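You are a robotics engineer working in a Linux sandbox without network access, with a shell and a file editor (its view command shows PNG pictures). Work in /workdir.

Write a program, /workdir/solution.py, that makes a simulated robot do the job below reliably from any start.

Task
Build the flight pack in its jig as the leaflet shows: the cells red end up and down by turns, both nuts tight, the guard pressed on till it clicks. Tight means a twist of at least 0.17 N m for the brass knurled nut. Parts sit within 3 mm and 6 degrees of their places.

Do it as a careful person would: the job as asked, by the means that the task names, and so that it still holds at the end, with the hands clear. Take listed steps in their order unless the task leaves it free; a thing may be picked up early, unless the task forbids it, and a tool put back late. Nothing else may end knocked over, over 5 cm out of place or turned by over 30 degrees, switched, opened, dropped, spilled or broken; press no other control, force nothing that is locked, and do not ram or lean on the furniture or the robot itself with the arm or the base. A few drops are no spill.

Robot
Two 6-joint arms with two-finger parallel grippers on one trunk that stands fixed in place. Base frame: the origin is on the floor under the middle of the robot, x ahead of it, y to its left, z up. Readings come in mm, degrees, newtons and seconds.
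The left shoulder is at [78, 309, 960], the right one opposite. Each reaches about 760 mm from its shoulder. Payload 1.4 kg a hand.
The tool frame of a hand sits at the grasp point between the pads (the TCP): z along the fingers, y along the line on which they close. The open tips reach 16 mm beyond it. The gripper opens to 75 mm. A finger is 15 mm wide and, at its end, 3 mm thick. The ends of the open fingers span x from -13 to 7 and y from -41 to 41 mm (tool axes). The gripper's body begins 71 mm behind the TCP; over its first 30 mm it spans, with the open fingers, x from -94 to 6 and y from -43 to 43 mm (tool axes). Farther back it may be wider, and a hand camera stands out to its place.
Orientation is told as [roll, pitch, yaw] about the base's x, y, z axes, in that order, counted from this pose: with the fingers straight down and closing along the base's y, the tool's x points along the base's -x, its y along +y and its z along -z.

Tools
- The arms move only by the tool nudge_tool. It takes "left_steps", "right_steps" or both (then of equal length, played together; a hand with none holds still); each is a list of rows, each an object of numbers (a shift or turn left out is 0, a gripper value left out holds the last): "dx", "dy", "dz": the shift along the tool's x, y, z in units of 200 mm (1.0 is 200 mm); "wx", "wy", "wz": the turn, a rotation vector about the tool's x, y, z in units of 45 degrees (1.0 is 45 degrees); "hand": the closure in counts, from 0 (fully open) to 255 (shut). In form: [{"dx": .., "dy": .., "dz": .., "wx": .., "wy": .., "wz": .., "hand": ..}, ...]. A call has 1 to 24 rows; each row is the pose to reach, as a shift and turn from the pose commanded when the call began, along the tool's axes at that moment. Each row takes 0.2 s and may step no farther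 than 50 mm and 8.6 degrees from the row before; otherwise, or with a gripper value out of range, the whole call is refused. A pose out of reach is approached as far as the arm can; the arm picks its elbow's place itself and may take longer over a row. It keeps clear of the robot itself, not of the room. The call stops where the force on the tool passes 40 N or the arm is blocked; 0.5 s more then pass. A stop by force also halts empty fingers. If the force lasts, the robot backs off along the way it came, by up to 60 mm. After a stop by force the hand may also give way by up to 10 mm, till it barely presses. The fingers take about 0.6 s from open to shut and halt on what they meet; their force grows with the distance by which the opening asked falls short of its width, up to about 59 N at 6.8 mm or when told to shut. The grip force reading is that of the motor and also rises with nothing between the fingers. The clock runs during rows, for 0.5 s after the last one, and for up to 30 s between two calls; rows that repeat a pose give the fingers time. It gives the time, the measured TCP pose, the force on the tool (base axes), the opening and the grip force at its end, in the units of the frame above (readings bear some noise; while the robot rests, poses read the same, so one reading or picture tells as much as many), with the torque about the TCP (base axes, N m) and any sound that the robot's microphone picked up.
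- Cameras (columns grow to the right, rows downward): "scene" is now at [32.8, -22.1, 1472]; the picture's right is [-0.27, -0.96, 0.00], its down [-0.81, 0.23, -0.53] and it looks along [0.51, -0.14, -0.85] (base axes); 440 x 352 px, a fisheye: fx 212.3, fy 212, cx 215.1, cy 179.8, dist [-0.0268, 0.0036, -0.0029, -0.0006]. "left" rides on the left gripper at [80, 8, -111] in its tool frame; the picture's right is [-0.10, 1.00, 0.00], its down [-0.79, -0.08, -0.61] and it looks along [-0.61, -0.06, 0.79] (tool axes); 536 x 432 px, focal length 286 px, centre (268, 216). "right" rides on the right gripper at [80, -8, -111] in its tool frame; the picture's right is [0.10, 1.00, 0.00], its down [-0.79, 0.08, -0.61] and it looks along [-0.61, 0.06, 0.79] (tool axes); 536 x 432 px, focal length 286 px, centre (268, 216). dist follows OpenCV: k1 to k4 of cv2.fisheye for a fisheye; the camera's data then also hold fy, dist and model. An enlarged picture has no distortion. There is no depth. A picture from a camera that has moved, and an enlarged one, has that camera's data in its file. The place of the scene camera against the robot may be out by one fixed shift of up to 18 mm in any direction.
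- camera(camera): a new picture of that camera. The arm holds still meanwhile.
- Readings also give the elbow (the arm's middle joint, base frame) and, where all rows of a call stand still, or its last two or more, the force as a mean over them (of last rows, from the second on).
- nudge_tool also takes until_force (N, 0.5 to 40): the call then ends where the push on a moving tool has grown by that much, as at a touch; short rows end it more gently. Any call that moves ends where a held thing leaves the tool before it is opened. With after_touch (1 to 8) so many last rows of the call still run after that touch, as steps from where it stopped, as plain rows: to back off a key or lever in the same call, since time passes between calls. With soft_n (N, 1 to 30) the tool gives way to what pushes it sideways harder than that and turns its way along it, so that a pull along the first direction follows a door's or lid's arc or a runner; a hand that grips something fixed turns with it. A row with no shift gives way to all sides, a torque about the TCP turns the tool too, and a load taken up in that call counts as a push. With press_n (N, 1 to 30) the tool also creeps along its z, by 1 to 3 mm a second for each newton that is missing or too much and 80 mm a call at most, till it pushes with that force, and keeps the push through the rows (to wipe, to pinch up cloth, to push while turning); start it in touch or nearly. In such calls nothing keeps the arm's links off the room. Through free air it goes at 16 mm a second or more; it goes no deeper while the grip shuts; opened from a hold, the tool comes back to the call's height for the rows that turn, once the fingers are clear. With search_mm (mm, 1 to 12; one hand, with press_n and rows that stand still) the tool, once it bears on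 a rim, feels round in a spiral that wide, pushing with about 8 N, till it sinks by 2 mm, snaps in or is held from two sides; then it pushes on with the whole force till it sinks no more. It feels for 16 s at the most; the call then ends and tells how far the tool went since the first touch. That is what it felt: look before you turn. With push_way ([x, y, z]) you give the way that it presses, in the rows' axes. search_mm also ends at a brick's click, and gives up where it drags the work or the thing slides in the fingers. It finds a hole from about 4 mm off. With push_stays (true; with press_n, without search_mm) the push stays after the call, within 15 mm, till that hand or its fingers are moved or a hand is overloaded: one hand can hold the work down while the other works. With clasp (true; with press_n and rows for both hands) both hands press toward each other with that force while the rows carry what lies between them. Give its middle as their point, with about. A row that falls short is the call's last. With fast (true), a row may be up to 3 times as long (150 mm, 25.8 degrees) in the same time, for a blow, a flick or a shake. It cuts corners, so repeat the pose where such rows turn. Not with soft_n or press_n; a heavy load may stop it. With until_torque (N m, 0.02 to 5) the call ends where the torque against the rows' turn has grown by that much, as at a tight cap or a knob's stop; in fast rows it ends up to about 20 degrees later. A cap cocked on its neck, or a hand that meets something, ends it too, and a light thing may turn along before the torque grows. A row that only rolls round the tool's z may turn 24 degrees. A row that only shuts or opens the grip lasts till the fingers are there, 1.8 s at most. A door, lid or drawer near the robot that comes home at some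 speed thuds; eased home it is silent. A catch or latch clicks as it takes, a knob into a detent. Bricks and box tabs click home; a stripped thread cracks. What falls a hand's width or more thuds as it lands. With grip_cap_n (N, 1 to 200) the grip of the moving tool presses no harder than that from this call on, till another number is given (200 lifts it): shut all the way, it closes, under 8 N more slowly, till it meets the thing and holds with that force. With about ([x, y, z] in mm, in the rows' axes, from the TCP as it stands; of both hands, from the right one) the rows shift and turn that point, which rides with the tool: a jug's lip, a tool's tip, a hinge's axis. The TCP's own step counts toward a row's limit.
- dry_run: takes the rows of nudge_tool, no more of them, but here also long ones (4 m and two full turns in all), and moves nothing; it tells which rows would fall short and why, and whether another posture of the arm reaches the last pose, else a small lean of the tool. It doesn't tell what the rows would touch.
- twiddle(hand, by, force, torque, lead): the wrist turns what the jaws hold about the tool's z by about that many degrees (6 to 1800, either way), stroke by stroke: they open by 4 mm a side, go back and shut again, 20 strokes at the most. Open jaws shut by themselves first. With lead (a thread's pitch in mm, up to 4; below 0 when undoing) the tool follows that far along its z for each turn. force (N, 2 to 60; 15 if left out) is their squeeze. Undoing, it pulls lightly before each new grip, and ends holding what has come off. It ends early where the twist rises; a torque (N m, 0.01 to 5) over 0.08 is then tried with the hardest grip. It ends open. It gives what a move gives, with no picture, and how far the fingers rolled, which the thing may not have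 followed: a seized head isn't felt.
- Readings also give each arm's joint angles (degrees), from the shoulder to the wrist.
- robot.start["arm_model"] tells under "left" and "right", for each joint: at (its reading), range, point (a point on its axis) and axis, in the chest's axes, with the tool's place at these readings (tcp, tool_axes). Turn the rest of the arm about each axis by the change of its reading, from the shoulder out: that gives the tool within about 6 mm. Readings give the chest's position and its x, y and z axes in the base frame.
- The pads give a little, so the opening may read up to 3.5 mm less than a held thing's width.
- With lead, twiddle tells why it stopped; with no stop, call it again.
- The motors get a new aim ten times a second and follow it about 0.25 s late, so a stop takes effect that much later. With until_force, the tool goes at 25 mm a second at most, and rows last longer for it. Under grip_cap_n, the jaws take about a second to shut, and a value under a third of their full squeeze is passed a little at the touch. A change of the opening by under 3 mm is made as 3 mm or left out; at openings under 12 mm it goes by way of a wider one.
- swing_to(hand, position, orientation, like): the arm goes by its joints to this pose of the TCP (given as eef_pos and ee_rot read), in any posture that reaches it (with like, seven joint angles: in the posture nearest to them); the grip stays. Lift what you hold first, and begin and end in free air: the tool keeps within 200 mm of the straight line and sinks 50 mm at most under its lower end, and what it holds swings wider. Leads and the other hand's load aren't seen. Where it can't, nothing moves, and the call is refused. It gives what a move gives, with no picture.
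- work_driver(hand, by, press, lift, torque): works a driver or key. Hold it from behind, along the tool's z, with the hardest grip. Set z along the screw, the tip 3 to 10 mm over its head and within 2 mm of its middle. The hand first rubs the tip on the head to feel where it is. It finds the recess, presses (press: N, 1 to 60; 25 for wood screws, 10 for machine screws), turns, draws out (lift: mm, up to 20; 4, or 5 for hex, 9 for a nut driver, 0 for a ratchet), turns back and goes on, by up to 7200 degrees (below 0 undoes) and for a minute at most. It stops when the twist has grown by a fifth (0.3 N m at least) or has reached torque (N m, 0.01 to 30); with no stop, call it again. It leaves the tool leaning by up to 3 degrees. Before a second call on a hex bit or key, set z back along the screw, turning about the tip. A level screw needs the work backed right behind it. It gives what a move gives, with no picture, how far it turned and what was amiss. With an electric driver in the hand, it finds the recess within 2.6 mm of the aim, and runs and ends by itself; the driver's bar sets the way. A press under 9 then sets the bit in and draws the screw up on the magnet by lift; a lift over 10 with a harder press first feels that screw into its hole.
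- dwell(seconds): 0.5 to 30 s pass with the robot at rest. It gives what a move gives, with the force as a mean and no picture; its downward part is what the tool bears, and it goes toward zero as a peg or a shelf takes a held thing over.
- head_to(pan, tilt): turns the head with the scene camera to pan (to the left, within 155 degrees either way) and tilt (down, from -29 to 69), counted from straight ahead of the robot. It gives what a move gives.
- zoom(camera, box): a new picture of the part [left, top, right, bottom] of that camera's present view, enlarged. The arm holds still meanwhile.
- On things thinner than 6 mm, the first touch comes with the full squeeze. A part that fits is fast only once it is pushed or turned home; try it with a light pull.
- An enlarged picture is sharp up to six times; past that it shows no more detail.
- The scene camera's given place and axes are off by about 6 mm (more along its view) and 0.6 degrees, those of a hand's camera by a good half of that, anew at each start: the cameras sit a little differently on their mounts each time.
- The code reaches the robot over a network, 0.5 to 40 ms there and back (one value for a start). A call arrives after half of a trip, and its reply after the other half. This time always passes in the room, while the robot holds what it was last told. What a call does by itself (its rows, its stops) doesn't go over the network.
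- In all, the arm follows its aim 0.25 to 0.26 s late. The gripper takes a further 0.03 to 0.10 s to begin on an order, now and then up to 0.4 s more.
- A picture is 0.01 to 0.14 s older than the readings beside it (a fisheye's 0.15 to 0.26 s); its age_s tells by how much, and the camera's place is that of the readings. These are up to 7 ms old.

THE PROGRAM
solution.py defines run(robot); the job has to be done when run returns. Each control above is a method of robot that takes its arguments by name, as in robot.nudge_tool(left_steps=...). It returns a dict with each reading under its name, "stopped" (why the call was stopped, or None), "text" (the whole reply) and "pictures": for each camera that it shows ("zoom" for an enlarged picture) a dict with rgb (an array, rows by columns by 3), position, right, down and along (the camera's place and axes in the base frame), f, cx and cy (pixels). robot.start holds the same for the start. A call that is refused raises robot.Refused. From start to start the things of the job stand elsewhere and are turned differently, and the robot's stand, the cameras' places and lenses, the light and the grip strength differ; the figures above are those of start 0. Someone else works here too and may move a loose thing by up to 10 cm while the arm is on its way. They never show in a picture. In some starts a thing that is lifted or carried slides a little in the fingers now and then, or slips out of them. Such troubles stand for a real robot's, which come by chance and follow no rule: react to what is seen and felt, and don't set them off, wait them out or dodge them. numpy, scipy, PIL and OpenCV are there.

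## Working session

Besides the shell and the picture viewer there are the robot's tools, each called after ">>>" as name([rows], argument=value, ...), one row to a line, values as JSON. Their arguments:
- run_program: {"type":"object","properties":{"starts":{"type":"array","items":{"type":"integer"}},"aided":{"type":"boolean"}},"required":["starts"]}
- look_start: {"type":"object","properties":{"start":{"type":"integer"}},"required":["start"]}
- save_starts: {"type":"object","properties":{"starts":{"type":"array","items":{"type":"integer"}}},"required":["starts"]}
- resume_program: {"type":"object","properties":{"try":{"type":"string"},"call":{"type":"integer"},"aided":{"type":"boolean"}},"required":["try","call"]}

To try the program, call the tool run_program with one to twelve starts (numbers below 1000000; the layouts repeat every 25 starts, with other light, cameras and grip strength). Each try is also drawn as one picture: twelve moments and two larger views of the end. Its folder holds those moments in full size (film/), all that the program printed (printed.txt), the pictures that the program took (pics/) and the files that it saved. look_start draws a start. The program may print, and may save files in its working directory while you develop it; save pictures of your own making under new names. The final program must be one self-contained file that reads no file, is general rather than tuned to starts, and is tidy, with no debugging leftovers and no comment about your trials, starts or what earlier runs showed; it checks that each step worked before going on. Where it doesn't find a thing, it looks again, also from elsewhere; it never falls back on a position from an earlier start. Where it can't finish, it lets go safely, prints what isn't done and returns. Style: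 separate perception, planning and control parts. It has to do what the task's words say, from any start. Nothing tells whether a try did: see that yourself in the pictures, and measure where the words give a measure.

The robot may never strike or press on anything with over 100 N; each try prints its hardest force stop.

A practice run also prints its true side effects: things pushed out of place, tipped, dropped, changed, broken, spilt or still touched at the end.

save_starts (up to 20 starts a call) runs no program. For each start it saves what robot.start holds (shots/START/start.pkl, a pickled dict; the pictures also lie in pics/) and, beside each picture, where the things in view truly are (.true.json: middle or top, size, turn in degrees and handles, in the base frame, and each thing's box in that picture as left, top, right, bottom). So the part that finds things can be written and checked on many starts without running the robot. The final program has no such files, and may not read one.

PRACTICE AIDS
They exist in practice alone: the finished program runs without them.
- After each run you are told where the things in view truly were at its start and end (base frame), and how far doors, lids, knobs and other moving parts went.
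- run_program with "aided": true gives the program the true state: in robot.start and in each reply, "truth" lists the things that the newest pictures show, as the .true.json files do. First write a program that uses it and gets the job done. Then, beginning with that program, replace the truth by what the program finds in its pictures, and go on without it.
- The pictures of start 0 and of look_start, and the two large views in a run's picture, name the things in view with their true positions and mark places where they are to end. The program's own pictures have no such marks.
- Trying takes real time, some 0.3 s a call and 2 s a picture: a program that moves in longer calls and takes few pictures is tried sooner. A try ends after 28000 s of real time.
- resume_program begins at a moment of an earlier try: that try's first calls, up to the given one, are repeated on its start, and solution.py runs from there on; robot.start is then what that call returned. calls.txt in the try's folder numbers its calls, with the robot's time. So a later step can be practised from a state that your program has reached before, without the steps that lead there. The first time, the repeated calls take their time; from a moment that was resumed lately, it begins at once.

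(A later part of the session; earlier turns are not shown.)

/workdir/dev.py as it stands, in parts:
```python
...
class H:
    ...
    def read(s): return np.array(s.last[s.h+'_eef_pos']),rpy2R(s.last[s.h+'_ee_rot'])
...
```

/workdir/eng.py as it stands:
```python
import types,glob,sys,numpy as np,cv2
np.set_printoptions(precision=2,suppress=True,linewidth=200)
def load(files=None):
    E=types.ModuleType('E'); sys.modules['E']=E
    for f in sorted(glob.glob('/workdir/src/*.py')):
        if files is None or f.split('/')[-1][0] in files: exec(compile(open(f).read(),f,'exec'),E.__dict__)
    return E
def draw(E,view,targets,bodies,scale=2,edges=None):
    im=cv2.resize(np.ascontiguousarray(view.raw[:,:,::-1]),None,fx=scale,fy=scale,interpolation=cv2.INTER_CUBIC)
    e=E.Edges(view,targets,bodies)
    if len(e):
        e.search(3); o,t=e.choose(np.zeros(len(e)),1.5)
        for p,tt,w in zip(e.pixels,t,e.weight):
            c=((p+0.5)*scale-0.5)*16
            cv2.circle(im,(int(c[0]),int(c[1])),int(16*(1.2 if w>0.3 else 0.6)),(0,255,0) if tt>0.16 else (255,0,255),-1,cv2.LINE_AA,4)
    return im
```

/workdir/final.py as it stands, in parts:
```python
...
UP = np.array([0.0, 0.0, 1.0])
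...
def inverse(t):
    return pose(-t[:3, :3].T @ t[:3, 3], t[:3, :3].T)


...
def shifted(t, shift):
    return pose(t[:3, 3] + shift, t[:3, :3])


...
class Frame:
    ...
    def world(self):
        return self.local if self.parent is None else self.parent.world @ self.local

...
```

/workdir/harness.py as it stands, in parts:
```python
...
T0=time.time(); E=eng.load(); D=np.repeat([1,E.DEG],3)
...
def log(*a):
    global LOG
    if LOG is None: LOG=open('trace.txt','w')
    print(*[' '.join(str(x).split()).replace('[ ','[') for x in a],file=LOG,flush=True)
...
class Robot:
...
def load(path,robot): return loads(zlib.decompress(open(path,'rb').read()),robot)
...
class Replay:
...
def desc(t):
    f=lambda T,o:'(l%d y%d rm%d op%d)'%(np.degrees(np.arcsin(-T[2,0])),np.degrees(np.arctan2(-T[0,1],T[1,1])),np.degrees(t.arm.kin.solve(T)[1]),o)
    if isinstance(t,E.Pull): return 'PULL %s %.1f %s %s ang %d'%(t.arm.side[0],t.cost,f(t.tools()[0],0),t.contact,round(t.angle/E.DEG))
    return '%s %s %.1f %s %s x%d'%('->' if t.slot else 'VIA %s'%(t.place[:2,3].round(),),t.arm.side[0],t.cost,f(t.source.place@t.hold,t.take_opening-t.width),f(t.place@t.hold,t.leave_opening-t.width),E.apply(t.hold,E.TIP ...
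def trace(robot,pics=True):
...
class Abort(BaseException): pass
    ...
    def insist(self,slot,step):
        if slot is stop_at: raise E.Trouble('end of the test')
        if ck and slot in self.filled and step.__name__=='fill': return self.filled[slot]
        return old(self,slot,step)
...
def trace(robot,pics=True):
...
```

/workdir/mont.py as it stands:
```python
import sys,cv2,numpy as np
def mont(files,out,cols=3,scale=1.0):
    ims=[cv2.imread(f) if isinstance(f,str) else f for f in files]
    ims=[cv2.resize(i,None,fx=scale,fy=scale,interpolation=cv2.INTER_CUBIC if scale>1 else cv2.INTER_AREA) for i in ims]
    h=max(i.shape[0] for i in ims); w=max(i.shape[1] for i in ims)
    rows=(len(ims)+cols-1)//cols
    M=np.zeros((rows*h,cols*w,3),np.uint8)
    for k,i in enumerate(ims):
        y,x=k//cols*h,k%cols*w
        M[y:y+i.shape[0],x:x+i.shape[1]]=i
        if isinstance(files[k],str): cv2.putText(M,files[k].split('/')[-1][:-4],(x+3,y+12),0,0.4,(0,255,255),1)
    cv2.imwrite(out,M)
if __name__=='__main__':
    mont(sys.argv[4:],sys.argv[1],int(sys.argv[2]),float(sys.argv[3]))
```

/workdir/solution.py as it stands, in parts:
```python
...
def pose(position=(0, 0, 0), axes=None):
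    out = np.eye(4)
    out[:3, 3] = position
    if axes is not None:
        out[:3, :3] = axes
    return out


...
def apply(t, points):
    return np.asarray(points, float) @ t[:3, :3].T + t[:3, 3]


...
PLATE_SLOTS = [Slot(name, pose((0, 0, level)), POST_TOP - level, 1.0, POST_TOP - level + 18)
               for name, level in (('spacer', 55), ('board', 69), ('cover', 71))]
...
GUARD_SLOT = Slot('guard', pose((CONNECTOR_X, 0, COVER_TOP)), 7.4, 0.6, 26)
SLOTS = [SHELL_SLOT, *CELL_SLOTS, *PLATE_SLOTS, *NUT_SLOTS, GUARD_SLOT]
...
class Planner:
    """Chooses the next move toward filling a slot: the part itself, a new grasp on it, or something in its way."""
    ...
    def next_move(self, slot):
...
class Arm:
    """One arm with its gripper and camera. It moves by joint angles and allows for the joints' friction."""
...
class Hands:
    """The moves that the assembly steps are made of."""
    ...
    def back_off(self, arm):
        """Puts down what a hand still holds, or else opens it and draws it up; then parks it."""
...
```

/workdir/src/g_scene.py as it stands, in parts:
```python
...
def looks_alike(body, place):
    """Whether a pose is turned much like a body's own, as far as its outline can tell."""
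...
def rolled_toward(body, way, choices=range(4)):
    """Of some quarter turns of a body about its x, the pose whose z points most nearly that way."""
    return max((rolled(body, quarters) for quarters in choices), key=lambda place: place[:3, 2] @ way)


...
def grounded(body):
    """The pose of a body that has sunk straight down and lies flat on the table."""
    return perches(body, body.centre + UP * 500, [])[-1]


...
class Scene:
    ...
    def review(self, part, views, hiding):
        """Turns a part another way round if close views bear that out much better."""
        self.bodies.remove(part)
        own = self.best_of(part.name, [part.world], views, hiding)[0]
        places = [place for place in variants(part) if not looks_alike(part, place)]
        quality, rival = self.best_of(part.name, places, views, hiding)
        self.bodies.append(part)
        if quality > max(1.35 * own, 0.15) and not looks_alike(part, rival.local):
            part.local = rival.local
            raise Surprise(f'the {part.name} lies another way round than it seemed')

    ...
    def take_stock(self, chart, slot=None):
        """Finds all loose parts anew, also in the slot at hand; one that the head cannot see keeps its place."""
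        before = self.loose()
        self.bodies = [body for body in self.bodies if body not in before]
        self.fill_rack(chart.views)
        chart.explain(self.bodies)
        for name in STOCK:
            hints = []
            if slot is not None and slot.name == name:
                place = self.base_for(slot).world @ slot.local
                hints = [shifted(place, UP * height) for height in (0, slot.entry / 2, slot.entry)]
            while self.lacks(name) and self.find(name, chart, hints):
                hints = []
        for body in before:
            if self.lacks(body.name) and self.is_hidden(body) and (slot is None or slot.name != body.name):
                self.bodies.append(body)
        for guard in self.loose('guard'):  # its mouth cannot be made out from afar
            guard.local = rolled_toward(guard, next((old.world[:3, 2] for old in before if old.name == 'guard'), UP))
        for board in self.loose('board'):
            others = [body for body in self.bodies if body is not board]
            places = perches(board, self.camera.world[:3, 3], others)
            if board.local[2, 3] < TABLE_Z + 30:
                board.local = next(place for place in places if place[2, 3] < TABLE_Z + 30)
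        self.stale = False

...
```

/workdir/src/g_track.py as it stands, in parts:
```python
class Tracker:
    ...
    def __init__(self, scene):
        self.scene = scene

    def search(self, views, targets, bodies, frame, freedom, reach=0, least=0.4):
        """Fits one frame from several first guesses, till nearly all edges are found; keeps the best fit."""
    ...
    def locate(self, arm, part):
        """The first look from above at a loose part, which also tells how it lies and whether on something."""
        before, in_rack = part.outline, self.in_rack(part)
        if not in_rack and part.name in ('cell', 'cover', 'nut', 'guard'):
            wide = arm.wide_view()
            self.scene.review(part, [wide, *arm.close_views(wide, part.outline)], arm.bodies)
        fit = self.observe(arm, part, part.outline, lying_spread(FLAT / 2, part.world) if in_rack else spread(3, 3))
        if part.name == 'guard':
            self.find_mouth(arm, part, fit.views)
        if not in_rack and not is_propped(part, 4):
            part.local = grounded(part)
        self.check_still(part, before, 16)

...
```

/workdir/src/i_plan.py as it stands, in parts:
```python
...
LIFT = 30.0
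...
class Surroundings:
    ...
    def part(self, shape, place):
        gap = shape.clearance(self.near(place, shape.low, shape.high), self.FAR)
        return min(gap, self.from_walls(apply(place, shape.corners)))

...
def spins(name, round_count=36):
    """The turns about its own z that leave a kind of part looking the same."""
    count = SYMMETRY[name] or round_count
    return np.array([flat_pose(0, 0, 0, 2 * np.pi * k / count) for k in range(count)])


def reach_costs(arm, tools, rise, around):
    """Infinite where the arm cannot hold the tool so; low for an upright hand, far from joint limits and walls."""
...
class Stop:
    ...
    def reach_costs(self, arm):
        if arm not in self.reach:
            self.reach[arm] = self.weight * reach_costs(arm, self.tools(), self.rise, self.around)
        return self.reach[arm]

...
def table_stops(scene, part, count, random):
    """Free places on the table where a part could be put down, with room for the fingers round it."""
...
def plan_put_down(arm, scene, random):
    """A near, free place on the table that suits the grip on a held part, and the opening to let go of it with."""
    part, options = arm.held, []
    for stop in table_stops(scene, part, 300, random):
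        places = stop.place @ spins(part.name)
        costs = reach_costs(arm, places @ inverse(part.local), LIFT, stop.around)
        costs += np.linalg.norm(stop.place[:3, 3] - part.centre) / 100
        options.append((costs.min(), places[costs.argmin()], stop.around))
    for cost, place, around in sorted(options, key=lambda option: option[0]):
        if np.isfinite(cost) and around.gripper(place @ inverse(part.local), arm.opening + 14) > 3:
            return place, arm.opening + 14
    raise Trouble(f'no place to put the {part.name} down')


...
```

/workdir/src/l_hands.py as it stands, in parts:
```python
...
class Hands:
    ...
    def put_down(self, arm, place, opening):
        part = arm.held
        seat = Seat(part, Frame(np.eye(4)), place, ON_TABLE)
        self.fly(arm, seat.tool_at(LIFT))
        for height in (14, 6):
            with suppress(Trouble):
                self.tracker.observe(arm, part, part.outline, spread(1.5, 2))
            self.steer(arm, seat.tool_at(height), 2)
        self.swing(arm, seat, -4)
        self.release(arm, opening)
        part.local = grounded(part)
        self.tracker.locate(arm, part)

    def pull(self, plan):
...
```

```bash
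cd /workdir; grep -v -i "nudge\|trim\|observe" runs/056_start11/trace.txt | cut -c1-220 | grep -i -n "mess\|review\|print\|plan\|next_move\|mouth\|locate\|stock\|surpr\|troub" | head -70; grep -n "guard" src/d_parts.py src/f_find.py; grep -n "RESTS\|ENDWAYS" src/*.py; sed -n 1,60p src/g_scene.py
```

```text
1:take_stock [9-16 t18] 16 ['shell[369, 34, 787] y-102 t0', 'board[595, -185, 757] y-162 t3', 'spacer[429, -136, 745] y89 t0', 'cover[630, -144, 745] y-57 t0', 'nut[447, 224, 747] y0 t0', 'nut[356, 274, 747] y0 t0', 'guard
7:next_move [28-28 t62] shell[355, 28, 787] y-102 t0 -> l 0.6 (l4 y-102 rm32 op18) (l4 y-90 rm19 op18) x0 real 96
8:locate [32-34 t88] shell[355, 28, 787] y-102 t0 T[362, 33, 786] y-102 t0
17:next_move [67-67 t121] board[576, -187, 756] y-163 t3 -> r 6.3 (l39 y-73 rm16 op12) (l40 y0 rm20 op18) x26 real 173
18:locate [71-74 t140] board[575, -187, 758] y-163 t2 T[582, -182, 758] y-163 t3
28:take_stock [137-145 t207] 16 ['spacer[413, -139, 745] y89 t0', 'cover[610, -148, 745] y-57 t0', 'nut[429, 214, 747] y0 t0', 'nut[340, 263, 747] y0 t0', 'guard[523, 454, 747] y131 t0'] TRUTH [('shell', [490, 107, 792], -9
30:MESS guard[523, 454, 747] y131 t0 VIA [326.0 134.0] l 11.6 (l19 y41 rm26 op17) (l20 y63 rm18 op17) x0 t0
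31:review 149 guard[523, 454, 747] y131 t0 ['0.38 t0', '0.17 t89'] T[528, 459, 747] y144 t0
32:locate [147-152 t225] guard[523, 454, 747] y136 t0 T[528, 459, 747] y144 t0
35:review 179 guard[323, 136, 747] y153 t0 ['0.46 t0', '0.17 t89'] T[330, 141, 747] y151 t0
36:locate [177-182 t261] guard[323, 136, 747] y151 t0 T[330, 141, 747] y151 t0
38:MESS guard[323, 136, 747] y151 t0 VIA [364.0 -195.0] l 7.4 (l-39 y-118 rm38 op17) (l50 y-78 rm32 op17) x0 t90
39:review 187 guard[323, 136, 747] y151 t0 ['0.21 t0', '0.09 t89'] T[330, 141, 747] y151 t0
40:locate [185-190 t278] guard[324, 136, 747] y150 t0 T[330, 141, 747] y151 t0
43:review 231 guard[361, -189, 747] y-168 t89 ['0.10 t90', '0.13 t90'] T[371, -182, 747] y-169 t90
44:locate [229-234 t336] guard[364, -187, 747] y-169 t89 T[371, -182, 747] y-169 t90
46:MESS guard[364, -187, 747] y-169 t89 VIA [341.0 35.0] r 2.2 (l0 y-79 rm25 op17) (l0 y12 rm23 op17) x0 t90
47:review 240 guard[364, -187, 747] y-169 t89 ['0.45 t90', '0.29 t0'] T[371, -182, 747] y-169 t90
48:locate [238-243 t357] guard[364, -187, 747] y-169 t90 T[371, -182, 747] y-169 t90
51:review 270 guard[332, 31, 747] y-77 t89 ['0.45 t90', '0.27 t0'] T[338, 36, 747] y-78 t90
52:locate [268-273 t392] guard[332, 31, 747] y-77 t89 T[338, 36, 747] y-78 t90
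54:MESSED guard[332, 31, 747] y-77 t89 T[338, 36, 747] y-78 t90
57:take_stock [281-289 t410] 16 ['spacer[413, -139, 745] y89 t0', 'cover[610, -148, 745] y-57 t0', 'nut[429, 214, 747] y0 t0', 'nut[340, 263, 747] y0 t0', 'guard[331, 31, 747] y100 t0'] TRUTH [('shell', [490, 107, 792], -90
60:next_move [289-289 t410] guard[331, 31, 747] y100 t0 -> l 0.9 (l14 y10 rm40 op17) (l15 y0 rm21 op17) x0 real 606
61:review 293 guard[331, 31, 747] y100 t0 ['0.22 t0', '0.11 t90'] T[338, 36, 747] y-78 t90
62:locate [291-296 t428] guard[333, 31, 747] y102 t0 T[338, 36, 747] y-78 t90
83:engage [312-440] RAISED Trouble('the guard does not enter its seat')
84:## PRINT guard: the guard does not enter its seat
86:review 460 guard[398, 23, 747] y35 t90 ['0.06 t90', '0.16 t90'] T[405, 28, 747] y-77 t90
87:locate [458-460] RAISED Surprise('the guard lies another way round than it seemed')
88:put_down [445-460] RAISED Surprise('the guard lies another way round than it seemed')
89:back_off [440-460] RAISED Surprise('the guard lies another way round than it seemed')
90:regroup [440-460] RAISED Surprise('the guard lies another way round than it seemed')
91:## PRINT guard: the guard lies another way round than it seemed
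94:take_stock [468-476 t583] 16 ['spacer[413, -139, 745] y-90 t0', 'cover[610, -148, 745] y-57 t0', 'nut[429, 214, 747] y0 t0', 'nut[340, 263, 747] y0 t0', 'guard[398, 23, 747] y102 t90'] TRUTH [('shell', [490, 106, 792], -
101:next_move [488-488 t617] guard[398, 23, 747] y102 t90 VIA [334.0 -131.0] r 14.5 (l14 y12 rm27 op17) (l14 y51 rm48 op17) x0 real 1040
102:review 491 guard[398, 23, 747] y102 t90 ['0.34 t90', '0.16 t90'] T[405, 28, 747] y-77 t90
103:locate [489-494] RAISED Surprise('the guard lies another way round than it seemed')
104:grasp [488-494] RAISED Surprise('the guard lies another way round than it seemed')
105:## PRINT guard: the guard lies another way round than it seemed
107:next_move [494-494 t632] guard[399, 23, 746] y103 t1 -> l 0.9 (l13 y13 rm30 op17) (l14 y0 rm20 op17) x0 real 1058
108:review 500 guard[399, 23, 746] y103 t1 ['0.34 t0', '0.18 t89'] T[405, 28, 747] y-77 t90
109:locate [498-503 t655] guard[400, 23, 747] y103 t0 T[405, 28, 747] y-77 t90
src/d_parts.py:48:    guard=Shape([Prism('red', 0, 14.1, hx=10.4, hy=6.6, r=2)],
src/d_parts.py:53:SYMMETRY = dict(jig=1, rack=2, stand=2, shell=1, cell=0, spacer=2, board=1, cover=1, nut=0, guard=2)
src/d_parts.py:65:             cell=[UPRIGHT, OVER, SIDEWAYS], nut=[UPRIGHT, OVER, SIDEWAYS], guard=[UPRIGHT, OVER, SIDEWAYS, ENDWAYS])
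src/d_parts.py:66:STOCK = dict(shell=1, board=1, spacer=1, cover=1, cell=6, nut=2, guard=1)
src/d_parts.py:92:GUARD_SLOT = Slot('guard', pose((CONNECTOR_X, 0, COVER_TOP)), 7.4, 0.6, 26)
src/d_parts.py:63:UPRIGHT, OVER, SIDEWAYS, ENDWAYS = (0, 0, 0), (180, 0, 0), (90, 0, 0), (0, 90, 0)
src/d_parts.py:64:RESTS = dict(shell=[UPRIGHT, SIDEWAYS, (-90, 0, 0)], spacer=[UPRIGHT], board=[UPRIGHT], cover=[UPRIGHT],
src/d_parts.py:65:             cell=[UPRIGHT, OVER, SIDEWAYS], nut=[UPRIGHT, OVER, SIDEWAYS], guard=[UPRIGHT, OVER, SIDEWAYS, ENDWAYS])
src/g_scene.py:68:                 for rest in RESTS[body.name] for yaw in distinct_yaws(body.name, rest, 30)]
src/g_scene.py:222:        for rest in RESTS.get(name, [UPRIGHT])[:2 if name in ('nut', 'guard') else 3]:
src/i_plan.py:221:    rests, stops = [UPRIGHT] if part.name == 'shell' and part.world[2, 2] > 0.7 else RESTS[part.name], []
FLAT = spread((6, 6, 0.01), (0.01, 0.01, 6))
PROPPED = spread((6, 6, 0.5), (3, 4, 6))
GUIDED = spread((0.5, 0.5, 3), 3)


class Trouble(Exception):
    """A step did not work out as planned."""


class Surprise(Trouble):
    """A closer look has changed what was known, so the step needs a new plan."""


def fisheye_pixels(picture, directions):
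    """Where directions in a fisheye camera's axes show in its picture."""
    across = np.hypot(directions[:, 0], directions[:, 1])
    angle = np.arctan2(across, directions[:, 2])
    radius = angle * (1 + sum(k * angle ** (2 * i + 2) for i, k in enumerate(picture['dist'])))
    flat = directions[:, :2] * (radius / np.maximum(across, 1e-9))[:, None]
    return flat * (picture['f'], picture['fy']) + (picture['cx'], picture['cy'])


def zoom_box(pixels, size, least):
    """A box of the picture's proportions round some pixels, at least that wide and inside the picture."""
    size = np.asarray(size, float)
    low, high = np.clip(pixels.min(0), 0, size), np.clip(pixels.max(0), 0, size)
    half = size / 2 * min(1, max(((high - low) / size).max(), least / size[0]))
    middle = np.clip((low + high) / 2, half, size - half)
    return [int(v) for v in np.r_[middle - half, middle + half]]


def support_plane(under, half):
    """Slopes and height of the lowest plane over some points and over the table, for a foot of these half sizes."""
    if not len(under):
        return np.zeros(3)
    under = np.vstack([under, box_points((-half[0], half[0]), (-half[1], half[1]), [0])])
    steepest = 0.4 if half[0] > 30 else 0.1
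    return linprog([0, 0, 1], -np.c_[under[:, :2], np.ones(len(under))], -under[:, 2],
                   bounds=[(-steepest, steepest), (-0.1, 0.1), (0, None)]).x


def perches(body, eye, others):
    """The poses along a line of sight in which a body rests on other things; the last is that on the bare table."""
    axes, size = levelled(body.world[:3, :3]), body.shape.high - body.shape.low
    along = axes[:, np.argmax(size * (np.abs(axes[2]) < 0.5))]
    turn = rot(UP * np.arctan2(along[1], along[0]))
    half = np.abs(turn.T @ axes) @ size / 2
    points = np.vstack([np.zeros((0, 3))] + [other.skin for other in others])
    ray = (body.centre - eye) / (body.centre - eye)[2]

    def placed(height, slopes=(0, 0)):
        tipped = turn @ rot(np.arctan([slopes[1], -slopes[0], 0])) @ turn.T @ axes
        return pose(eye + ray * (TABLE_Z + height + half[2] - eye[2]) - tipped @ body.shape.centre, tipped)

    found = []
    for height in np.arange(99, 2, -3.0) if others else []:
        under = (points - apply(placed(height), body.shape.centre) * (1, 1, 0) - UP * TABLE_Z) @ turn
        *slopes, level = support_plane(under[(np.abs(under[:, :2]) < half[:2] - 1).all(1)], half)
        if abs(level - height) < 1.8:
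            found.append(placed(level, slopes))
```

```bash
cd /workdir; cp -r src /tmp/src_ctx13; python3 - <<'E'
def sub(f,a,b):
    s=open(f).read(); assert s.count(a)==1,(f,a,s.count(a)); open(f,'w').write(s.replace(a,b))
sub('src/g_track.py',"""        self.scene = scene

    def search""","""        self.scene, self.laid_down = scene, None

    def search""")
sub('src/g_track.py',"""        if not in_rack and part.name in ('cell', 'cover', 'nut', 'guard'):
""","""        known = in_rack or part.name == 'guard' and part is self.laid_down
        if not known and part.name in ('cell', 'cover', 'nut', 'guard'):
""")
sub('src/l_hands.py',"""        part.local = grounded(part)
        self.tracker.locate(arm, part)
""","""        part.local, self.tracker.laid_down = grounded(part), part
        self.tracker.locate(arm, part)
""")
sub('src/g_scene.py',"""            part.local = rival.local
            raise""","""            part.local = rolled_toward(rival, UP) if part.name == 'guard' else rival.local
            raise""")
sub('src/g_scene.py',"""            guard.local = rolled_toward(guard, next((old.world[:3, 2] for old in before if old.name == 'guard'), UP))
""","""            ways = (old.world[:3, 2] for old in before if old.name == 'guard' and looks_alike(old, guard.world))
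            guard.local = rolled_toward(guard, next(ways, UP))
""")
sub('src/i_plan.py',"""    for stop in table_stops(scene, part, 300, random):
        places = stop.place @ spins(part.name)
        costs = reach_costs(arm, places @ inverse(part.local), LIFT, stop.around)
        costs += np.linalg.norm(stop.place[:3, 3] - part.centre) / 100
""","""    for stop, gap in itertools.product(table_stops(scene, part, 300, random), (0, 3)):
        places = shifted(stop.place, UP * gap) @ spins(part.name)
        costs = reach_costs(arm, places @ inverse(part.local), LIFT, stop.around)
        costs += np.linalg.norm(stop.place[:3, 3] - part.centre) / 100 + 2 * gap
""")
E
python3 build.py; python3 -m pyflakes final.py 2>&1 | head; awk 'length>120' final.py | wc -l; python3 -c "import final"; cat /tmp/t_mouth.py | head -40; cat /tmp/t_flip.py; for d in runs/055_start*; do echo $d $(ls $d/pics | wc -l) $(tail -1 $d/calls.txt | cut -c1-60); done
```

```text
python3.13: No module named pyflakes
0
import sys,glob,json,pickle,zlib; sys.path.insert(0,'/workdir')
from harness import *
from multiprocessing import Pool
np.set_printoptions(precision=2,floatmode='fixed')
def view(f):
    c=json.load(open(f[:-3]+'json')); c['rgb']=cv2.imread(f)[:,:,::-1]
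    return E.View(c,E.Frame(E.camera_pose(c)))
def one(f):
    v=view(f); t=E.tone(v.rgb); m=((t[...,1]>0.75)&(t[...,2]>-1.0)&(v.rgb[...,1]<v.rgb[...,2]*1.5+6)).astype(np.uint8)
    n,l,st,ce=cv2.connectedComponentsWithStats(m)
    if n<2: return None
    k=1+st[1:,4].argmax(); eye=v.camera.world[:3,3]
    if st[k,4]<2500 or st[k,4]>30000 or eye[2]>1200: return None
    ray=v.rays(ce[k]); dist=v.f*np.sqrt(330/st[k,4]); c=eye+ray*dist
    best=(0,None)
    for yaw in range(0,180,30):
        ax=E.rot(E.UP*yaw*E.DEG); g=E.Body('guard',E.SHAPES['guard'],E.pose(c-ax@E.SHAPES['guard'].centre,ax))
        z=E.TABLE_Z; E.TABLE_Z=600.
        fit=E.Fit([v],[g],[g],{g:E.spread(10,(3,3,12))}).coarse(6).refine(24,16,10,6,3,2); s,n=fit.support(g)
        h=np.array([E.hollowness(g,q,v,[g]) for q in range(4)]); im=eng.draw(E,v,[g],[g],1); E.TABLE_Z=z
        if s>best[0]: best=(s,h,im)
    return (f,*best) if best[1] is not None else None
if __name__=='__main__':
    P='runs/055_start98/pics/%d_zoom.png'
    fs=[P%n for n in(1475,1478,1483,1490,1497,1517,1520,1523,1526,1733,1771,1987,2005,2190,2411,2634,2638)]
    with Pool(8) as p: R=[r for r in p.map(one,fs) if r]
    for f,s,h,im in R: print(f[-13:],'%.2f'%s,h)
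    mont([r[3] for r in R],'/tmp/m1.png',6,0.48)
    for f in sorted(glob.glob('runs/*/revi*.pkl')):
        try: sc,part,views,hiding=load(f,Replay([]))
        except Exception as e: continue
        if part.name!='guard': continue
        part.shape=E.SHAPES['guard']; sc.bodies.remove(part); q,b=sc.best_of('guard',[part.world],views,hiding)
        if b: print(f,'%.2f'%q,np.array([E.hollowness(b,k,views[-1],sc.bodies+list(hiding)) for k in range(4)]))
import sys,glob; sys.path.insert(0,'/workdir')
from harness import *
name=sys.argv[1]; N=int(sys.argv[2])
def ck(run):
    n=[l.split()[-1] for l in open(run+'/trace.txt') if l.startswith('== fill '+name)][-1 if name=='nut' else 0]
    return '%s/ck_%04d.pkl'%(run,int(n))
rnd=np.random.default_rng(3); slot=E.GUARD_SLOT if name=='guard' else E.NUT_SLOTS[1]
rests=E.RESTS[name][1:]
for run in ('runs/054_start38','runs/054_start69'):
    for k in range(N):
        J=load(ck(run),Replay([])); g=J.scene.loose(name)[0]; jig=J.scene.jig.centre
        J.planner=E.Planner(J.scene,J.hands.arms)
        if k==0: print(run,jig)
        rest=rests[k%len(rests)]
        while 1:
            xy=jig[:2]+rnd.uniform((-150,-200),(30,400))
            g.local=E.flat_pose(*xy,E.TABLE_Z,rnd.uniform(0,6.28))@E.resting(name,rest)
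            if E.Surroundings(J.scene,[g]).part(g.shape,g.world)>12: break
        out=[brief(g)]; t=time.time()
        for step in range(7):
            try: p=J.planner.next_move(slot)
            except E.Trouble as e: out.append(str(e)); break
            out.append(desc(p).replace('.0','').replace(' op18','')+' t%d'%(E.tilt_of(p.place)/E.DEG))
            if p.slot: break
            g.local=p.place
        print(' | '.join(out),'%.0fs'%(time.time()-t),flush=True)
runs/055_start75 1202 1233 1722.8 s zoom
runs/055_start76 1054 1091 1574.4 s zoom
runs/055_start78 1474 1441 1959.9 s zoom
runs/055_start80 1238 1262 1763.8 s zoom
runs/055_start81 1192 1156 1613.5 s zoom
runs/055_start83 1120 1131 1598.7 s zoom
runs/055_start86 1120 1095 1529.6 s zoom
runs/055_start89 1312 1303 1837.9 s zoom
runs/055_start91 1196 1149 1557.5 s zoom
runs/055_start93 1372 1377 1954.9 s zoom
runs/055_start96 1478 1442 1974.0 s zoom
runs/055_start98 3158 2651 3136.4 s zoom
```

```bash
cd /workdir; cat dev.py; sed -n 1,200p harness.py; sed -n 245,254p runs/056_start1/calls.txt; cat stub.py
```

```text
import numpy as np, pickle, cv2
from kin import *
class Log:
    def __init__(s,robot): s.r=robot; s.log=[]; s.start=robot.start; s.Refused=robot.Refused
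    def __getattr__(s,n):
        def f(**k):
            r=getattr(s.r,n)(**k); s.log.append((n,k,r)); return r
        return f
    def save(s): pickle.dump((s.start,s.log),open('log.pkl','wb'))
class H:
    def __init__(s,robot,hand):
        s.r=robot; s.h=hand; s.arm=Arm(robot.start,hand); s.last=robot.start
        s.p,s.R=s.read()
    def read(s): return np.array(s.last[s.h+'_eef_pos']),rpy2R(s.last[s.h+'_ee_rot'])
    def q(s):
        q=np.radians(np.array(s.last[s.h+'_joint angles'])[IDX]); return s.arm.ik(*s.read(),q)[0]
    def swing(s,p,rpy):
        s.last=s.r.swing_to(hand=s.h,position=[float(v) for v in p],orientation=[float(v) for v in rpy]); s.p=np.array(p,float); s.R=rpy2R(rpy)
    def rows(s,poses,grip=None,**k):
        rows=[]
        for p,R in poses:
            d=s.R.T@(p-s.p)/200; w=np.degrees(Rot.from_matrix(s.R.T@R).as_rotvec())/45
            rows.append(dict(zip(('dx','dy','dz','wx','wy','wz'),map(float,np.r_[d,w]))))
            if grip is not None: rows[-1]['hand']=grip
        s.last=s.r.nudge_tool(**{s.h+'_steps':rows},**k); s.p,s.R=np.array(poses[-1][0],float),poses[-1][1]
        return s.last
    def go(s,p,R=None,step=30,hold=0,**k):
        R=s.R if R is None else R; p=np.array(p,float)
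        w=Rot.from_matrix(s.R.T@R).as_rotvec()
        n=int(max(np.linalg.norm(p-s.p)/step,np.degrees(np.linalg.norm(w))/8,0))+1
        P=[(s.p+(p-s.p)*i/n,s.R@Rot.from_rotvec(w*i/n).as_matrix()) for i in range(1,n+1)]
        P+=[P[-1]]*hold
        for i in range(0,len(P),24): s.rows(P[i:i+24],**k)
        return s.last
    def goq(s,q,**k): return s.go(*s.arm.fk(q),**k)
def proj(p,X):
    d=np.array(X)-p['position']; z=d@p['along']
    return np.array([p['cx']+p['f']*(d@p['right'])/z,p['cy']+p['f']*(d@p['down'])/z])
def cam_in_tool(hand):
    sg=1 if hand=='left' else -1
    return np.array([80,8*sg,-111.])
def view_pose(hand,X,dist,rpy,ang=17):
    R=rpy2R(rpy); c=cam_in_tool(hand); a=np.radians(ang)
    d=np.array([-np.sin(a),0,np.cos(a)])
    return np.array(X)-R@(c+d*dist),R
def zoom_at(robot,cam,p,X,size):
    u=proj(p,X); z=(np.array(X)-p['position'])@p['along']; h=max(size/2*p['f']/z,20)
    u=np.clip(u,[h,h],[536-h,432-h])
    b=[u[0]-h,u[1]-h,u[0]+h,u[1]+h]
    return robot.zoom(camera=cam,box=[int(v) for v in b])['pictures']['zoom']
import sys,time,pickle,copyreg,io,zlib,traceback,numpy as np,cv2
sys.path.insert(0,'/workdir')
import eng
from mont import mont
T0=time.time(); E=eng.load(); D=np.repeat([1,E.DEG],3)
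np.set_printoptions(precision=1,suppress=True,linewidth=250,floatmode='fixed',sign='-')
LOG=None
def log(*a):
    global LOG
    if LOG is None: LOG=open('trace.txt','w')
    print(*[' '.join(str(x).split()).replace('[ ','[') for x in a],file=LOG,flush=True)
NM=dict(cell='lithium cell',shell='cell shell',spacer='orange spacer frame',board='green contact board',cover='blue pack cover',nut='brass knurled nut',guard='red connector guard',jig='jig')
class Robot:
    def __init__(s,robot,base=0): s.r=robot; s.n=base; s.start=robot.start; s.Refused=robot.Refused; s.last=robot.start; s.truth=robot.start.get('truth'); s.keep=None; s.t=robot.start.get('time_s',0); s.hist=[]
    def __getattr__(s,n):
        def f(**k):
            r=getattr(s.r,n)(**k); s.n+=1; s.t=r.get('time_s',s.t)
            if r.get('stopped') or 'heard' in r.get('text',''): log('!!',s.n,n,str(r.get('stopped'))[:110],[l for l in r['text'].split('\n') if 'heard' in l],r.get('left_width'),r.get('right_width'))
            if r.get('truth'): s.truth=r['truth']
            if n not in('camera','zoom'):
                with open('moves.pkl','ab') as f: pickle.dump((s.n,n,k,{a:b for a,b in r.items() if a not in('pictures','truth')},s.__dict__.pop('note',None)),f)
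            if s.keep is not None: s.keep.append(r)
            return r
        return f
class P(pickle.Pickler):
    def persistent_id(s,o):
        if isinstance(o,Robot): return ('robot',)
        for k,v in E.SHAPES.items():
            if o is v: return ('shape',k)
        for k,v in enumerate(E.SLOTS):
            if o is v: return ('slot',k)
class U(pickle.Unpickler):
    def persistent_load(s,p): return s.robot if p[0]=='robot' else E.SHAPES[p[1]] if p[0]=='shape' else E.SLOTS[p[1]]
def dumps(obj):
    f=io.BytesIO(); P(f).dump(obj); return f.getvalue()
def loads(b,robot):
    u=U(io.BytesIO(b)); u.robot=robot; return u.load()
def save(robot,obj): open(f'ck_{robot.n:04d}.pkl','wb').write(zlib.compress(dumps(obj),1))
def load(path,robot): return loads(zlib.decompress(open(path,'rb').read()),robot)
def show(fit,name,scale=1):
    ims=[eng.draw(E,v,fit.targets,fit.bodies,scale) for v in fit.views]; mont(ims,name+'.jpg',len(ims))
def tw(a,b): return E.displacement(a,b)/D
class Replay:
    Refused=KeyError
    def __init__(s,replies): s.replies=list(replies)
    def __getattr__(s,n): return lambda **k: s.replies.pop(0)
def reload(path):
    blob,replies,truth=pickle.loads(zlib.decompress(open(path,'rb').read()))
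    return loads(blob,Replay(replies))+(truth,)
def brief(b): return '%s%s y%d t%d'%(b.name,b.centre.round().astype(int).tolist(),E.yaw_of(b.world)/E.DEG,E.tilt_of(b.world)/E.DEG)
def true_of(robot,b):
    c=[t for t in robot.truth or [] if t['name']==NM.get(b.name)]
    if not c: return ''
    t=min(c,key=lambda t:np.linalg.norm(t['centre']-b.centre)); return 'T%s y%d t%d'%([int(v) for v in t['centre']],t['yaw'],t['tilt'])
def desc(t):
    f=lambda T,o:'(l%d y%d rm%d op%d)'%(np.degrees(np.arcsin(-T[2,0])),np.degrees(np.arctan2(-T[0,1],T[1,1])),np.degrees(t.arm.kin.solve(T)[1]),o)
    if isinstance(t,E.Pull): return 'PULL %s %.1f %s %s ang %d'%(t.arm.side[0],t.cost,f(t.tools()[0],0),t.contact,round(t.angle/E.DEG))
    return '%s %s %.1f %s %s x%d'%('->' if t.slot else 'VIA %s'%(t.place[:2,3].round(),),t.arm.side[0],t.cost,f(t.source.place@t.hold,t.take_opening-t.width),f(t.place@t.hold,t.leave_opening-t.width),E.apply(t.hold,E.TIP)[0])
def trace(robot,pics=True):
    note_commands(robot)
    def wrap(cls,name,after=None,dump=None,before=None):
        old=getattr(cls,name)
        def f(self,*a,**k):
            n=robot.n; ctx=before(self,*a,**k) if before else None
            if dump: blob=dumps((self,a,k)); outer=robot.keep; robot.keep=[]
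            r=err=None
            try: r=old(self,*a,**k)
            except Exception as e: err=e; raise
            finally:
                if dump:
                    if err or dump(self,r,*a,**k): open('%s%04d.pkl'%(name[:4],robot.n),'wb').write(zlib.compress(pickle.dumps((blob,robot.keep,robot.truth)),1))
                    robot.keep=None if outer is None else outer+robot.keep
                if err: log(f'{name} [{n}-{robot.n}] RAISED',repr(err)[:100])
            if after: log(f'{name} [{n}-{robot.n} t{robot.t:.0f}]',*(after(self,r,ctx,*a,**k) if before else after(self,r,*a,**k)))
            return r
        setattr(cls,name,f)
    def obs(self,fit,ctx,arm,part,*a,**k):
        if pics: show(fit,'o%04d'%robot.n)
        marks=[(*fit.support(b),b.name) for b in fit.targets[1:]]; marks=[m for m in marks if m[1]>40]
        return (part.name,'sup %.2f/%d'%fit.support(part),'tool',tw(ctx[0],arm.tool.world),'part',E.twist_between(ctx[1],part.local)/D,'worst %.2f/%d %s'%min(marks) if marks else '')
    wrap(E.Tracker,'observe',obs,lambda self,fit,arm,part,*a,**k:fit.support(part)[0]<0.5,lambda self,arm,part,*a,**k:(arm.tool.world,part.local))
    tot=lambda fit:'%.2f/%d'%(lambda s:(s[0]@s[1]/s[1].sum(),s[1].sum()))(np.array([fit.support(b) for b in fit.targets]).T)
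    wrap(E.Tracker,'place_camera',lambda self,fit,ctx,arm:(tot(fit),E.twist_between(ctx,arm.camera.local)/D),before=lambda self,arm:arm.camera.local)
    wrap(E.Tracker,'place_hand',lambda self,fit,arm:(tot(fit),tw(arm.read,arm.tool.world)),lambda *a:False)
    wrap(E.Tracker,'locate',lambda self,r,arm,part:(brief(part),true_of(robot,part)))
    wrap(E.Scene,'take_stock',lambda self,r,*a:(len(self.bodies),[brief(b) for b in self.loose() if b.name!='cell' or not b.lies_on(self.rack)],'\nTRUTH',[(t['name'].split()[-1],[int(v) for v in t['centre']],int(t['yaw']),int(t['tilt'])) for t in robot.truth or []]))
    wrap(E.Job,'regroup',None,None)
    old_stock=E.Scene.take_stock
    sm=lambda self,r,arm,seat,*a,**k:(r if r is not None else '',seat.miss(seat.part.world)/D,'F',np.array(arm.reading('contact_force')))
    for n in('bring','swing','lower','engage','slide_home','press_till_click'): wrap(E.Hands,n,sm)
    wrap(E.Hands,'align',lambda self,r,arm,seat,*a,**k:(seat.landing(arm)[0],'h %.1f'%(seat.height-seat.entry)))
    wrap(E.Hands,'grasp',lambda self,r,plan:(plan.part.name,'w',plan.arm.opening,'miss',E.twist_between(plan.hold,E.inverse(plan.part.local))/D))
    for n in('rock','put_down','pull','back_off','look_round'): wrap(E.Hands,n,lambda *a:())
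    wrap(E.Hands,'wind',lambda self,r,st,effort,watch:('%d/%d'%(r[0]/E.DEG,min(st.span,effort.span)/E.DEG),type(r[1]).__name__,'h %.2f'%(st.nut.home[2,3]-E.COVER_TOP),'back',tw(st.tool(0),st.arm.tool.world)[:3],true_of(robot,st.nut)))
    wrap(E.Hands,'screw',lambda self,r,nut,*a,**k:('%d'%(r/E.DEG),'h %.2f'%(nut.home[2,3]-E.COVER_TOP)))
    wrap(E.Planner,'next_move',lambda self,r,slot:(brief(r.part),desc(r),'real %d'%(time.time()-T0)))
    old_fill,old_regroup=E.Job.fill,E.Job.regroup
    def fill(self,slot): save(robot,self); log('== fill',slot.name,E.SLOTS.index(slot),'ck',robot.n); return old_fill(self,slot)
    E.Job.fill=fill
    old_over=E.Scene.overview
    def stock(self,chart,slot=None):
        blob=dumps((self,chart.views,slot)); outer=robot.keep; robot.keep=[]
        try: return old_stock(self,chart,slot)
        finally: open('stock%04d.pkl'%robot.n,'wb').write(zlib.compress(pickle.dumps((blob,robot.keep,robot.truth)),1)); robot.keep=outer
    E.Scene.take_stock=stock
class Abort(BaseException): pass
def inject(drops):
    """Opens the fingers part way along chosen carries: drops = {name: [fraction or None for each carry]}."""
    old_travel,old_nudge=E.Arm.travel,E.Arm.nudge; left=[None]
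    def travel(self,route,opening=None):
        todo=drops.get(self.held.name) if self.held is not None else None
        f=todo.pop(0) if todo else None
        left[0]=None if f is None else int(f*(E.row_marks(np.array([self.q,*route]))[-1]+4))
        try: return old_travel(self,route,opening)
        finally: left[0]=None
    def nudge(self,rows,**k):
        if left[0] is not None:
            if left[0]<len(rows):
                n=left[0]; left[0]=None; rows=[dict(r) for r in rows[:n+2]]
                for r in rows[n:]: r['hand']=E.closure(self.opening+14)
                old_nudge(self,rows,**k); self.grip(0); self.command,self.adrift=self.read,True
                log('## DROP',self.held.name,'from',self.held.centre); raise E.Slip('dropped on purpose')
            left[0]-=len(rows)
        return old_nudge(self,rows,**k)
    E.Arm.travel,E.Arm.nudge=travel,nudge
def start_number(robot):
    import glob
    for p in glob.glob('/workdir/shots/*/start.pkl'):
        s=pickle.load(open(p,'rb'))
        if np.abs(np.array(s['left_eef_pos'])-robot.start['left_eef_pos']).max()<3 and np.abs(np.array(s['right_eef_pos'])-robot.start['right_eef_pos']).max()<3: return int(p.split('/')[-2])
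def go(robot,ck=None,stop_at=None,pics=True,troubles=5,real=4500,drops=None):
    """Runs the job, or the rest of it from a checkpoint, with a trace."""
    base=int(ck[-8:-4]) if ck else 0
    robot=Robot(robot,base); trace(robot,pics)
    if drops: inject(drops)
    J=load(ck,robot) if ck else E.Job(robot)
    if ck: J.prepare=lambda:None
    old=E.Job.insist
    def insist(self,slot,step):
        if slot is stop_at: raise E.Trouble('end of the test')
        if ck and slot in self.filled and step.__name__=='fill': return self.filled[slot]
        return old(self,slot,step)
    E.Job.insist=insist
    seen=[]
    def say(*a):
        print(*a); log('## PRINT',*a); seen.append(a)
        if len(seen)>troubles and not fin: raise Abort
    fin=[]; E.print=say
    old_nudge=E.Arm.nudge
    def nudge(self,rows,**k):
        if time.time()-T0>real and not fin: raise Abort
        return old_nudge(self,rows,**k)
    E.Arm.nudge=nudge
    if ck: del J.prepare; E.Job.prepare=lambda self:None
    try:
        try: J.build()
        except (E.Trouble,robot.Refused) as t: print('Stopped:',t)
        except Abort: print('aborted'); save(robot,J); return
        fin.append(1); J.finish()
    except Exception: log(traceback.format_exc()); raise
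    robot.camera(camera='scene'); log('end',robot.n,robot.t,'real',time.time()-T0); print('calls',robot.n,'t',robot.t,'real %d'%(time.time()-T0))

def moves(path):
    out=[]
    with open(path,'rb') as f:
        try:
            while 1: out.append(pickle.load(f))
        except EOFError: return out
def note_commands(robot):
    old=E.Arm.nudge
    def nudge(self,rows,**k):
        robot.note=(self.side,self.command,self.lags.copy()); return old(self,rows,**k)
    E.Arm.nudge=nudge
_trace=trace
def trace(robot,pics=True):
    _trace(robot,pics)
    old_review,old_best=E.Scene.review,E.Scene.best_of
    def review(self,part,views,hiding):
        res=[]
        def bo(s,*a,**k):
            r=old_best(s,*a,**k); res.append('%.2f t%d'%(r[0],E.tilt_of(r[1].world)/E.DEG) if r[1] else '-'); return r
        E.Scene.best_of=bo
        if part.name in('nut','guard'): open('revi%04d.pkl'%robot.n,'wb').write(zlib.compress(dumps((self,part,views,hiding)),1))
        try: return old_review(self,part,views,hiding)
        finally: E.Scene.best_of=old_best; log('review',robot.n,brief(part),res,true_of(robot,part))
    E.Scene.review=review
245 325.6 s zoom
246 326.3 s zoom
247 328.1 s zoom
248 329.5 s zoom
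249 329.5 s zoom
250 329.6 s zoom
251 330.2 s zoom
252 337.8 s nudge_tool
253 339.3 s nudge_tool
254 339.3 s camera
import sys; sys.path.insert(0,'/workdir')
from harness import *
def run(robot): go(robot,troubles=8,real=4600)
```

```bash
cd /workdir; cat > flip_resume.py <<'E'
import sys; sys.path.insert(0,'/workdir')
from harness import *
def run(robot):
    robot=Robot(robot,251); trace(robot,True)
    def say(*a): print(*a); log('## PRINT',*a)
    E.print=say
    old=E.Arm.nudge
    def nudge(self,rows,**k):
        if time.time()-T0>480: raise Abort
        return old(self,rows,**k)
    E.Arm.nudge=nudge
    board=E.PLATE_SLOTS[1]; board.local=E.pose((0,0,54.8)); board.entry=93-54.8; board.rise=board.entry+18
    E.GUARD_SLOT.local=E.pose((E.CONNECTOR_X,0,66.8))
    J=load('/workdir/runs/056_start1/ck_0251.pkl',robot); J.hands.tracker.laid_down=None
    try:
        oldp=E.Hands.press_till_click
        def press(self,arm,seat):
            oldp(self,arm,seat); print('pressed, clicks',arm.clicks,'height %.1f'%seat.height); arm.clicks=1
        E.Hands.press_till_click=press
        J.insist(E.GUARD_SLOT,J.fill)
        for arm in J.hands.arms: J.hands.back_off(arm)
    except E.Trouble as t: print('Stopped',t)
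    except Abort: print('aborted')
    except Exception: print(traceback.format_exc())
    robot.camera(camera='scene'); print('calls',robot.n,'real %d'%(time.time()-T0))
E
cp flip_resume.py solution.py; cat eng.py | head -12
cat > /tmp/t_reg.py <<'E'
import sys,glob; sys.path.insert(0,'/workdir')
from harness import *
for run in sorted(glob.glob('runs/054_start*'))+sorted(glob.glob('runs/053_start*')):
    try: lines=open(run+'/trace.txt').read().split('\n')
    except Exception: continue
    for i,l in enumerate(lines):
        if l.startswith('== fill nut') or l.startswith('== fill guard'):
            n=int(l.split()[-1]); slot=E.SLOTS[int(l.split()[3])]
            try: J=load('%s/ck_%04d.pkl'%(run,n),Replay([]))
            except Exception as e: print(run,n,repr(e)); continue
            J.planner=E.Planner(J.scene,J.hands.arms); t=time.time()
            try: p=J.planner.next_move(slot); new=desc(p)+' z%.1f'%E.apply(p.hold,E.TIP)[2]
            except E.Trouble as e: new=str(e)
            print(run[5:],slot.name,'| old',lines[i+1].split('t0')[-1][:70],'| new',new,'%.0fs'%(time.time()-t),flush=True)
E
(timeout 420 nice python3 /tmp/t_reg.py > /tmp/t_reg.txt 2>&1 &)
```

```text
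import types,glob,sys,numpy as np,cv2
np.set_printoptions(precision=2,suppress=True,linewidth=200)
def load(files=None):
    E=types.ModuleType('E'); sys.modules['E']=E
    for f in sorted(glob.glob('/workdir/src/*.py')):
        if files is None or f.split('/')[-1][0] in files: exec(compile(open(f).read(),f,'exec'),E.__dict__)
    return E
def draw(E,view,targets,bodies,scale=2,edges=None):
    im=cv2.resize(np.ascontiguousarray(view.raw[:,:,::-1]),None,fx=scale,fy=scale,interpolation=cv2.INTER_CUBIC)
    e=E.Edges(view,targets,bodies)
    if len(e):
        e.search(3); o,t=e.choose(np.zeros(len(e)),1.5)
```

>>> resume_program(try="056_start1", call=251, aided=true)

```text
start 1: the program ran to its end; ended at 402 s after 56 calls; force stops 0; side effects: none; picture: runs/057_start1/film.png
truly, at the start (base frame, mm): cell shell middle [388.0, -329.0, 786.0], turned -90.0 degrees; lithium cell middle [478.0, 164.0, 776.0], turned -90.0 degrees; lithium cell middle [478.0, 216.0, 776.0], turned -90.0 degrees; lithium cell middle [534.0, 113.0, 776.0], turned -90.0 degrees; lithium cell middle [534.0, 216.0, 776.0], turned -90.0 degrees; lithium cell middle [478.0, 112.0, 776.0], turned -90.0 degrees; orange spacer frame middle [456.0, -311.0, 745.0], turned -90.0 degrees; green contact board middle [623.0, -288.0, 750.0], turned -31.0 degrees; blue pack cover middle [398.0, -81.0, 745.0], turned -68.0 degrees; brass knurled nut middle [428.0, 72.0, 746.0], turned 86.0 degrees; brass knurled nut middle [413.0, 194.0, 746.0], turned -107.0 degrees; red connector guard middle [446.0, 288.0, 747.0], turned -82.0 degrees
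truly, at the end (base frame, mm): cell shell middle [526.0, -71.0, 792.0], turned -90.0 degrees; lithium cell middle [478.0, 164.0, 776.0], turned -90.0 degrees; lithium cell middle [478.0, 216.0, 776.0], turned -90.0 degrees; lithium cell middle [534.0, 113.0, 776.0], turned -90.0 degrees; lithium cell middle [478.0, 112.0, 776.0], turned -90.0 degrees; orange spacer frame middle [456.0, -311.0, 745.0], turned -90.0 degrees; green contact board middle [526.0, -72.0, 811.0], turned -90.0 degrees; blue pack cover middle [398.0, -81.0, 745.0], turned -68.0 degrees; brass knurled nut middle [428.0, 72.0, 746.0], turned 86.0 degrees; brass knurled nut middle [413.0, 194.0, 746.0], turned -107.0 degrees; red connector guard middle [386.0, -398.0, 750.0], turned -93.0 degrees
guard: the guard lies another way round than it seemed
aborted
calls 307 real 481
```

```bash
cd /workdir; cp final_keep3.py solution.py; cut -c1-230 runs/057_start1/trace.txt | grep -v "^observe"; cat /tmp/t_reg.txt
```

```text
== fill guard 12 ck 251
next_move [251-251 t330] guard[399, -238, 747] y114 t0 -> r 1.3 (l19 y24 rm48 op17) (l20 y0 rm19 op17) x0 real 358
review 255 guard[399, -238, 747] y114 t0 ['0.44 t0', '0.18 t89'] T[396, -231, 747] y-67 t180
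locate [253-258] RAISED Surprise('the guard lies another way round than it seemed')
grasp [251-258] RAISED Surprise('the guard lies another way round than it seemed')
## PRINT guard: the guard lies another way round than it seemed
== fill guard 12 ck 258
next_move [258-258 t337] guard[398, -238, 747] y113 t178 VIA [392.0 -415.0] r 15.2 (l49 y-66 rm20 op18) (l-40 y-92 rm24 op18) x0 real 379
review 262 guard[398, -238, 747] y113 t178 ['0.40 t179', '0.19 t0'] T[396, -231, 747] y-67 t180
locate [260-265 t350] guard[398, -236, 747] y113 t180 T[396, -231, 747] y-67 t180
grasp [258-273 t363] guard w 12.9 miss [0.7 1.1 -0.0 -0.3 -0.1 -0.2]
swing [287-288 t383]  [-3.3 3.1 1.4 1.0 0.8 -0.3] F [-1.5 0.6 3.8]
locate [291-294 t388] guard[388, -404, 750] y-81 t89 T[386, -398, 750] y-93 t90
put_down [276-294 t388]
== fill guard 12 ck 294
next_move [294-294 t388] guard[388, -404, 750] y-81 t89 -> r 5.1 (l49 y-93 rm21 op18) (l-40 y-90 rm19 op18) x0 real 458
locate [296-299 t395] guard[389, -402, 750] y63 t90 T[386, -398, 750] y-93 t90
054_start38 nut | old  -> l 2.3 (l29 y-99 rm32 op18) (l29 y-29 rm17 op18) x0 real 1835 | new -> l 2.3 (l29 y-99 rm32 op18) (l29 y-29 rm17 op18) x0 z9.5 0s
054_start38 nut | old  -> r 1.1 (l24 y9 rm24 op18) (l24 y29 rm19 op18) x0 real 2230 | new -> r 1.1 (l24 y9 rm24 op18) (l24 y29 rm19 op18) x0 z9.5 0s
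054_start38 guard | old  -> l 7.8 (l45 y-3 rm44 op17) (l45 y0 rm12 op7) x0 real 3086 | new -> l 7.8 (l45 y-3 rm44 op17) (l45 y0 rm12 op7) x0 z11.0 0s
054_start47 nut | old  -> l 0.8 (l19 y50 rm29 op18) (l19 y-40 rm18 op18) x0 real 1254 | new -> l 0.8 (l19 y50 rm29 op18) (l19 y-40 rm18 op18) x0 z9.5 0s
054_start47 nut | old  -> r 0.7 (l-14 y160 rm11 op12) (l-14 y129 rm20 op18) x0 real 1665 | new -> r 0.7 (l-14 y160 rm11 op12) (l-14 y129 rm20 op18) x0 z9.5 0s
054_start47 guard | old  -> r 4.1 (l34 y68 rm6 op18) (l34 y89 rm21 op18) x0 real 2429 | new -> r 4.1 (l34 y68 rm6 op18) (l34 y89 rm21 op18) x0 z11.0 0s
054_start52 nut | old  -> l 1.5 (l24 y39 rm42 op18) (l25 y-20 rm16 op12) x0 real 1429 | new -> l 1.5 (l24 y39 rm42 op18) (l25 y-20 rm16 op12) x0 z9.5 0s
054_start52 nut | old  -> l 3.8 (l39 y0 rm38 op18) (l40 y-30 rm16 op18) x0 real 1824 | new -> l 3.8 (l39 y0 rm38 op18) (l40 y-30 rm16 op18) x0 z11.0 0s
054_start52 guard | old  -> l 4.8 (l34 y-53 rm44 op17) (l35 y0 rm13 op7) x0 real 2690 | new -> l 4.8 (l34 y-53 rm44 op17) (l35 y0 rm13 op7) x0 z11.0 0s
054_start69 nut | old  -> l 0.8 (l19 y30 rm48 op18) (l20 y-39 rm18 op18) x0 real 1544 | new -> l 0.8 (l19 y30 rm48 op18) (l20 y-39 rm18 op18) x0 z9.5 0s
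054_start69 nut | old  -> r 1.6 (l25 y50 rm13 op18) (l25 y39 rm22 op18) x0 real 1928 | new -> r 1.6 (l25 y50 rm13 op18) (l25 y39 rm22 op18) x0 z9.5 0s
054_start69 guard | old  -> l 3.4 (l30 y-17 rm44 op17) (l30 y0 rm12 op11) x0 real 2828 | new -> l 3.4 (l30 y-17 rm44 op17) (l30 y0 rm12 op11) x0 z11.0 0s
054_start69 guard | old  -> l 3.7 (l30 y-20 rm45 op17) (l30 y0 rm12 op7) x0 real 2876 | new -> l 3.7 (l30 y-20 rm45 op17) (l30 y0 rm12 op7) x0 z11.0 0s
```

```bash
cd /workdir; sed -i 's/    robot=Robot(robot,251); trace(robot,True)/    T1=time.time(); robot=Robot(robot,251); trace(robot,False)/; s/time.time()-T0>480/time.time()-T1>330/' flip_resume.py; cp flip_resume.py solution.py
```

```text
(no output)
```

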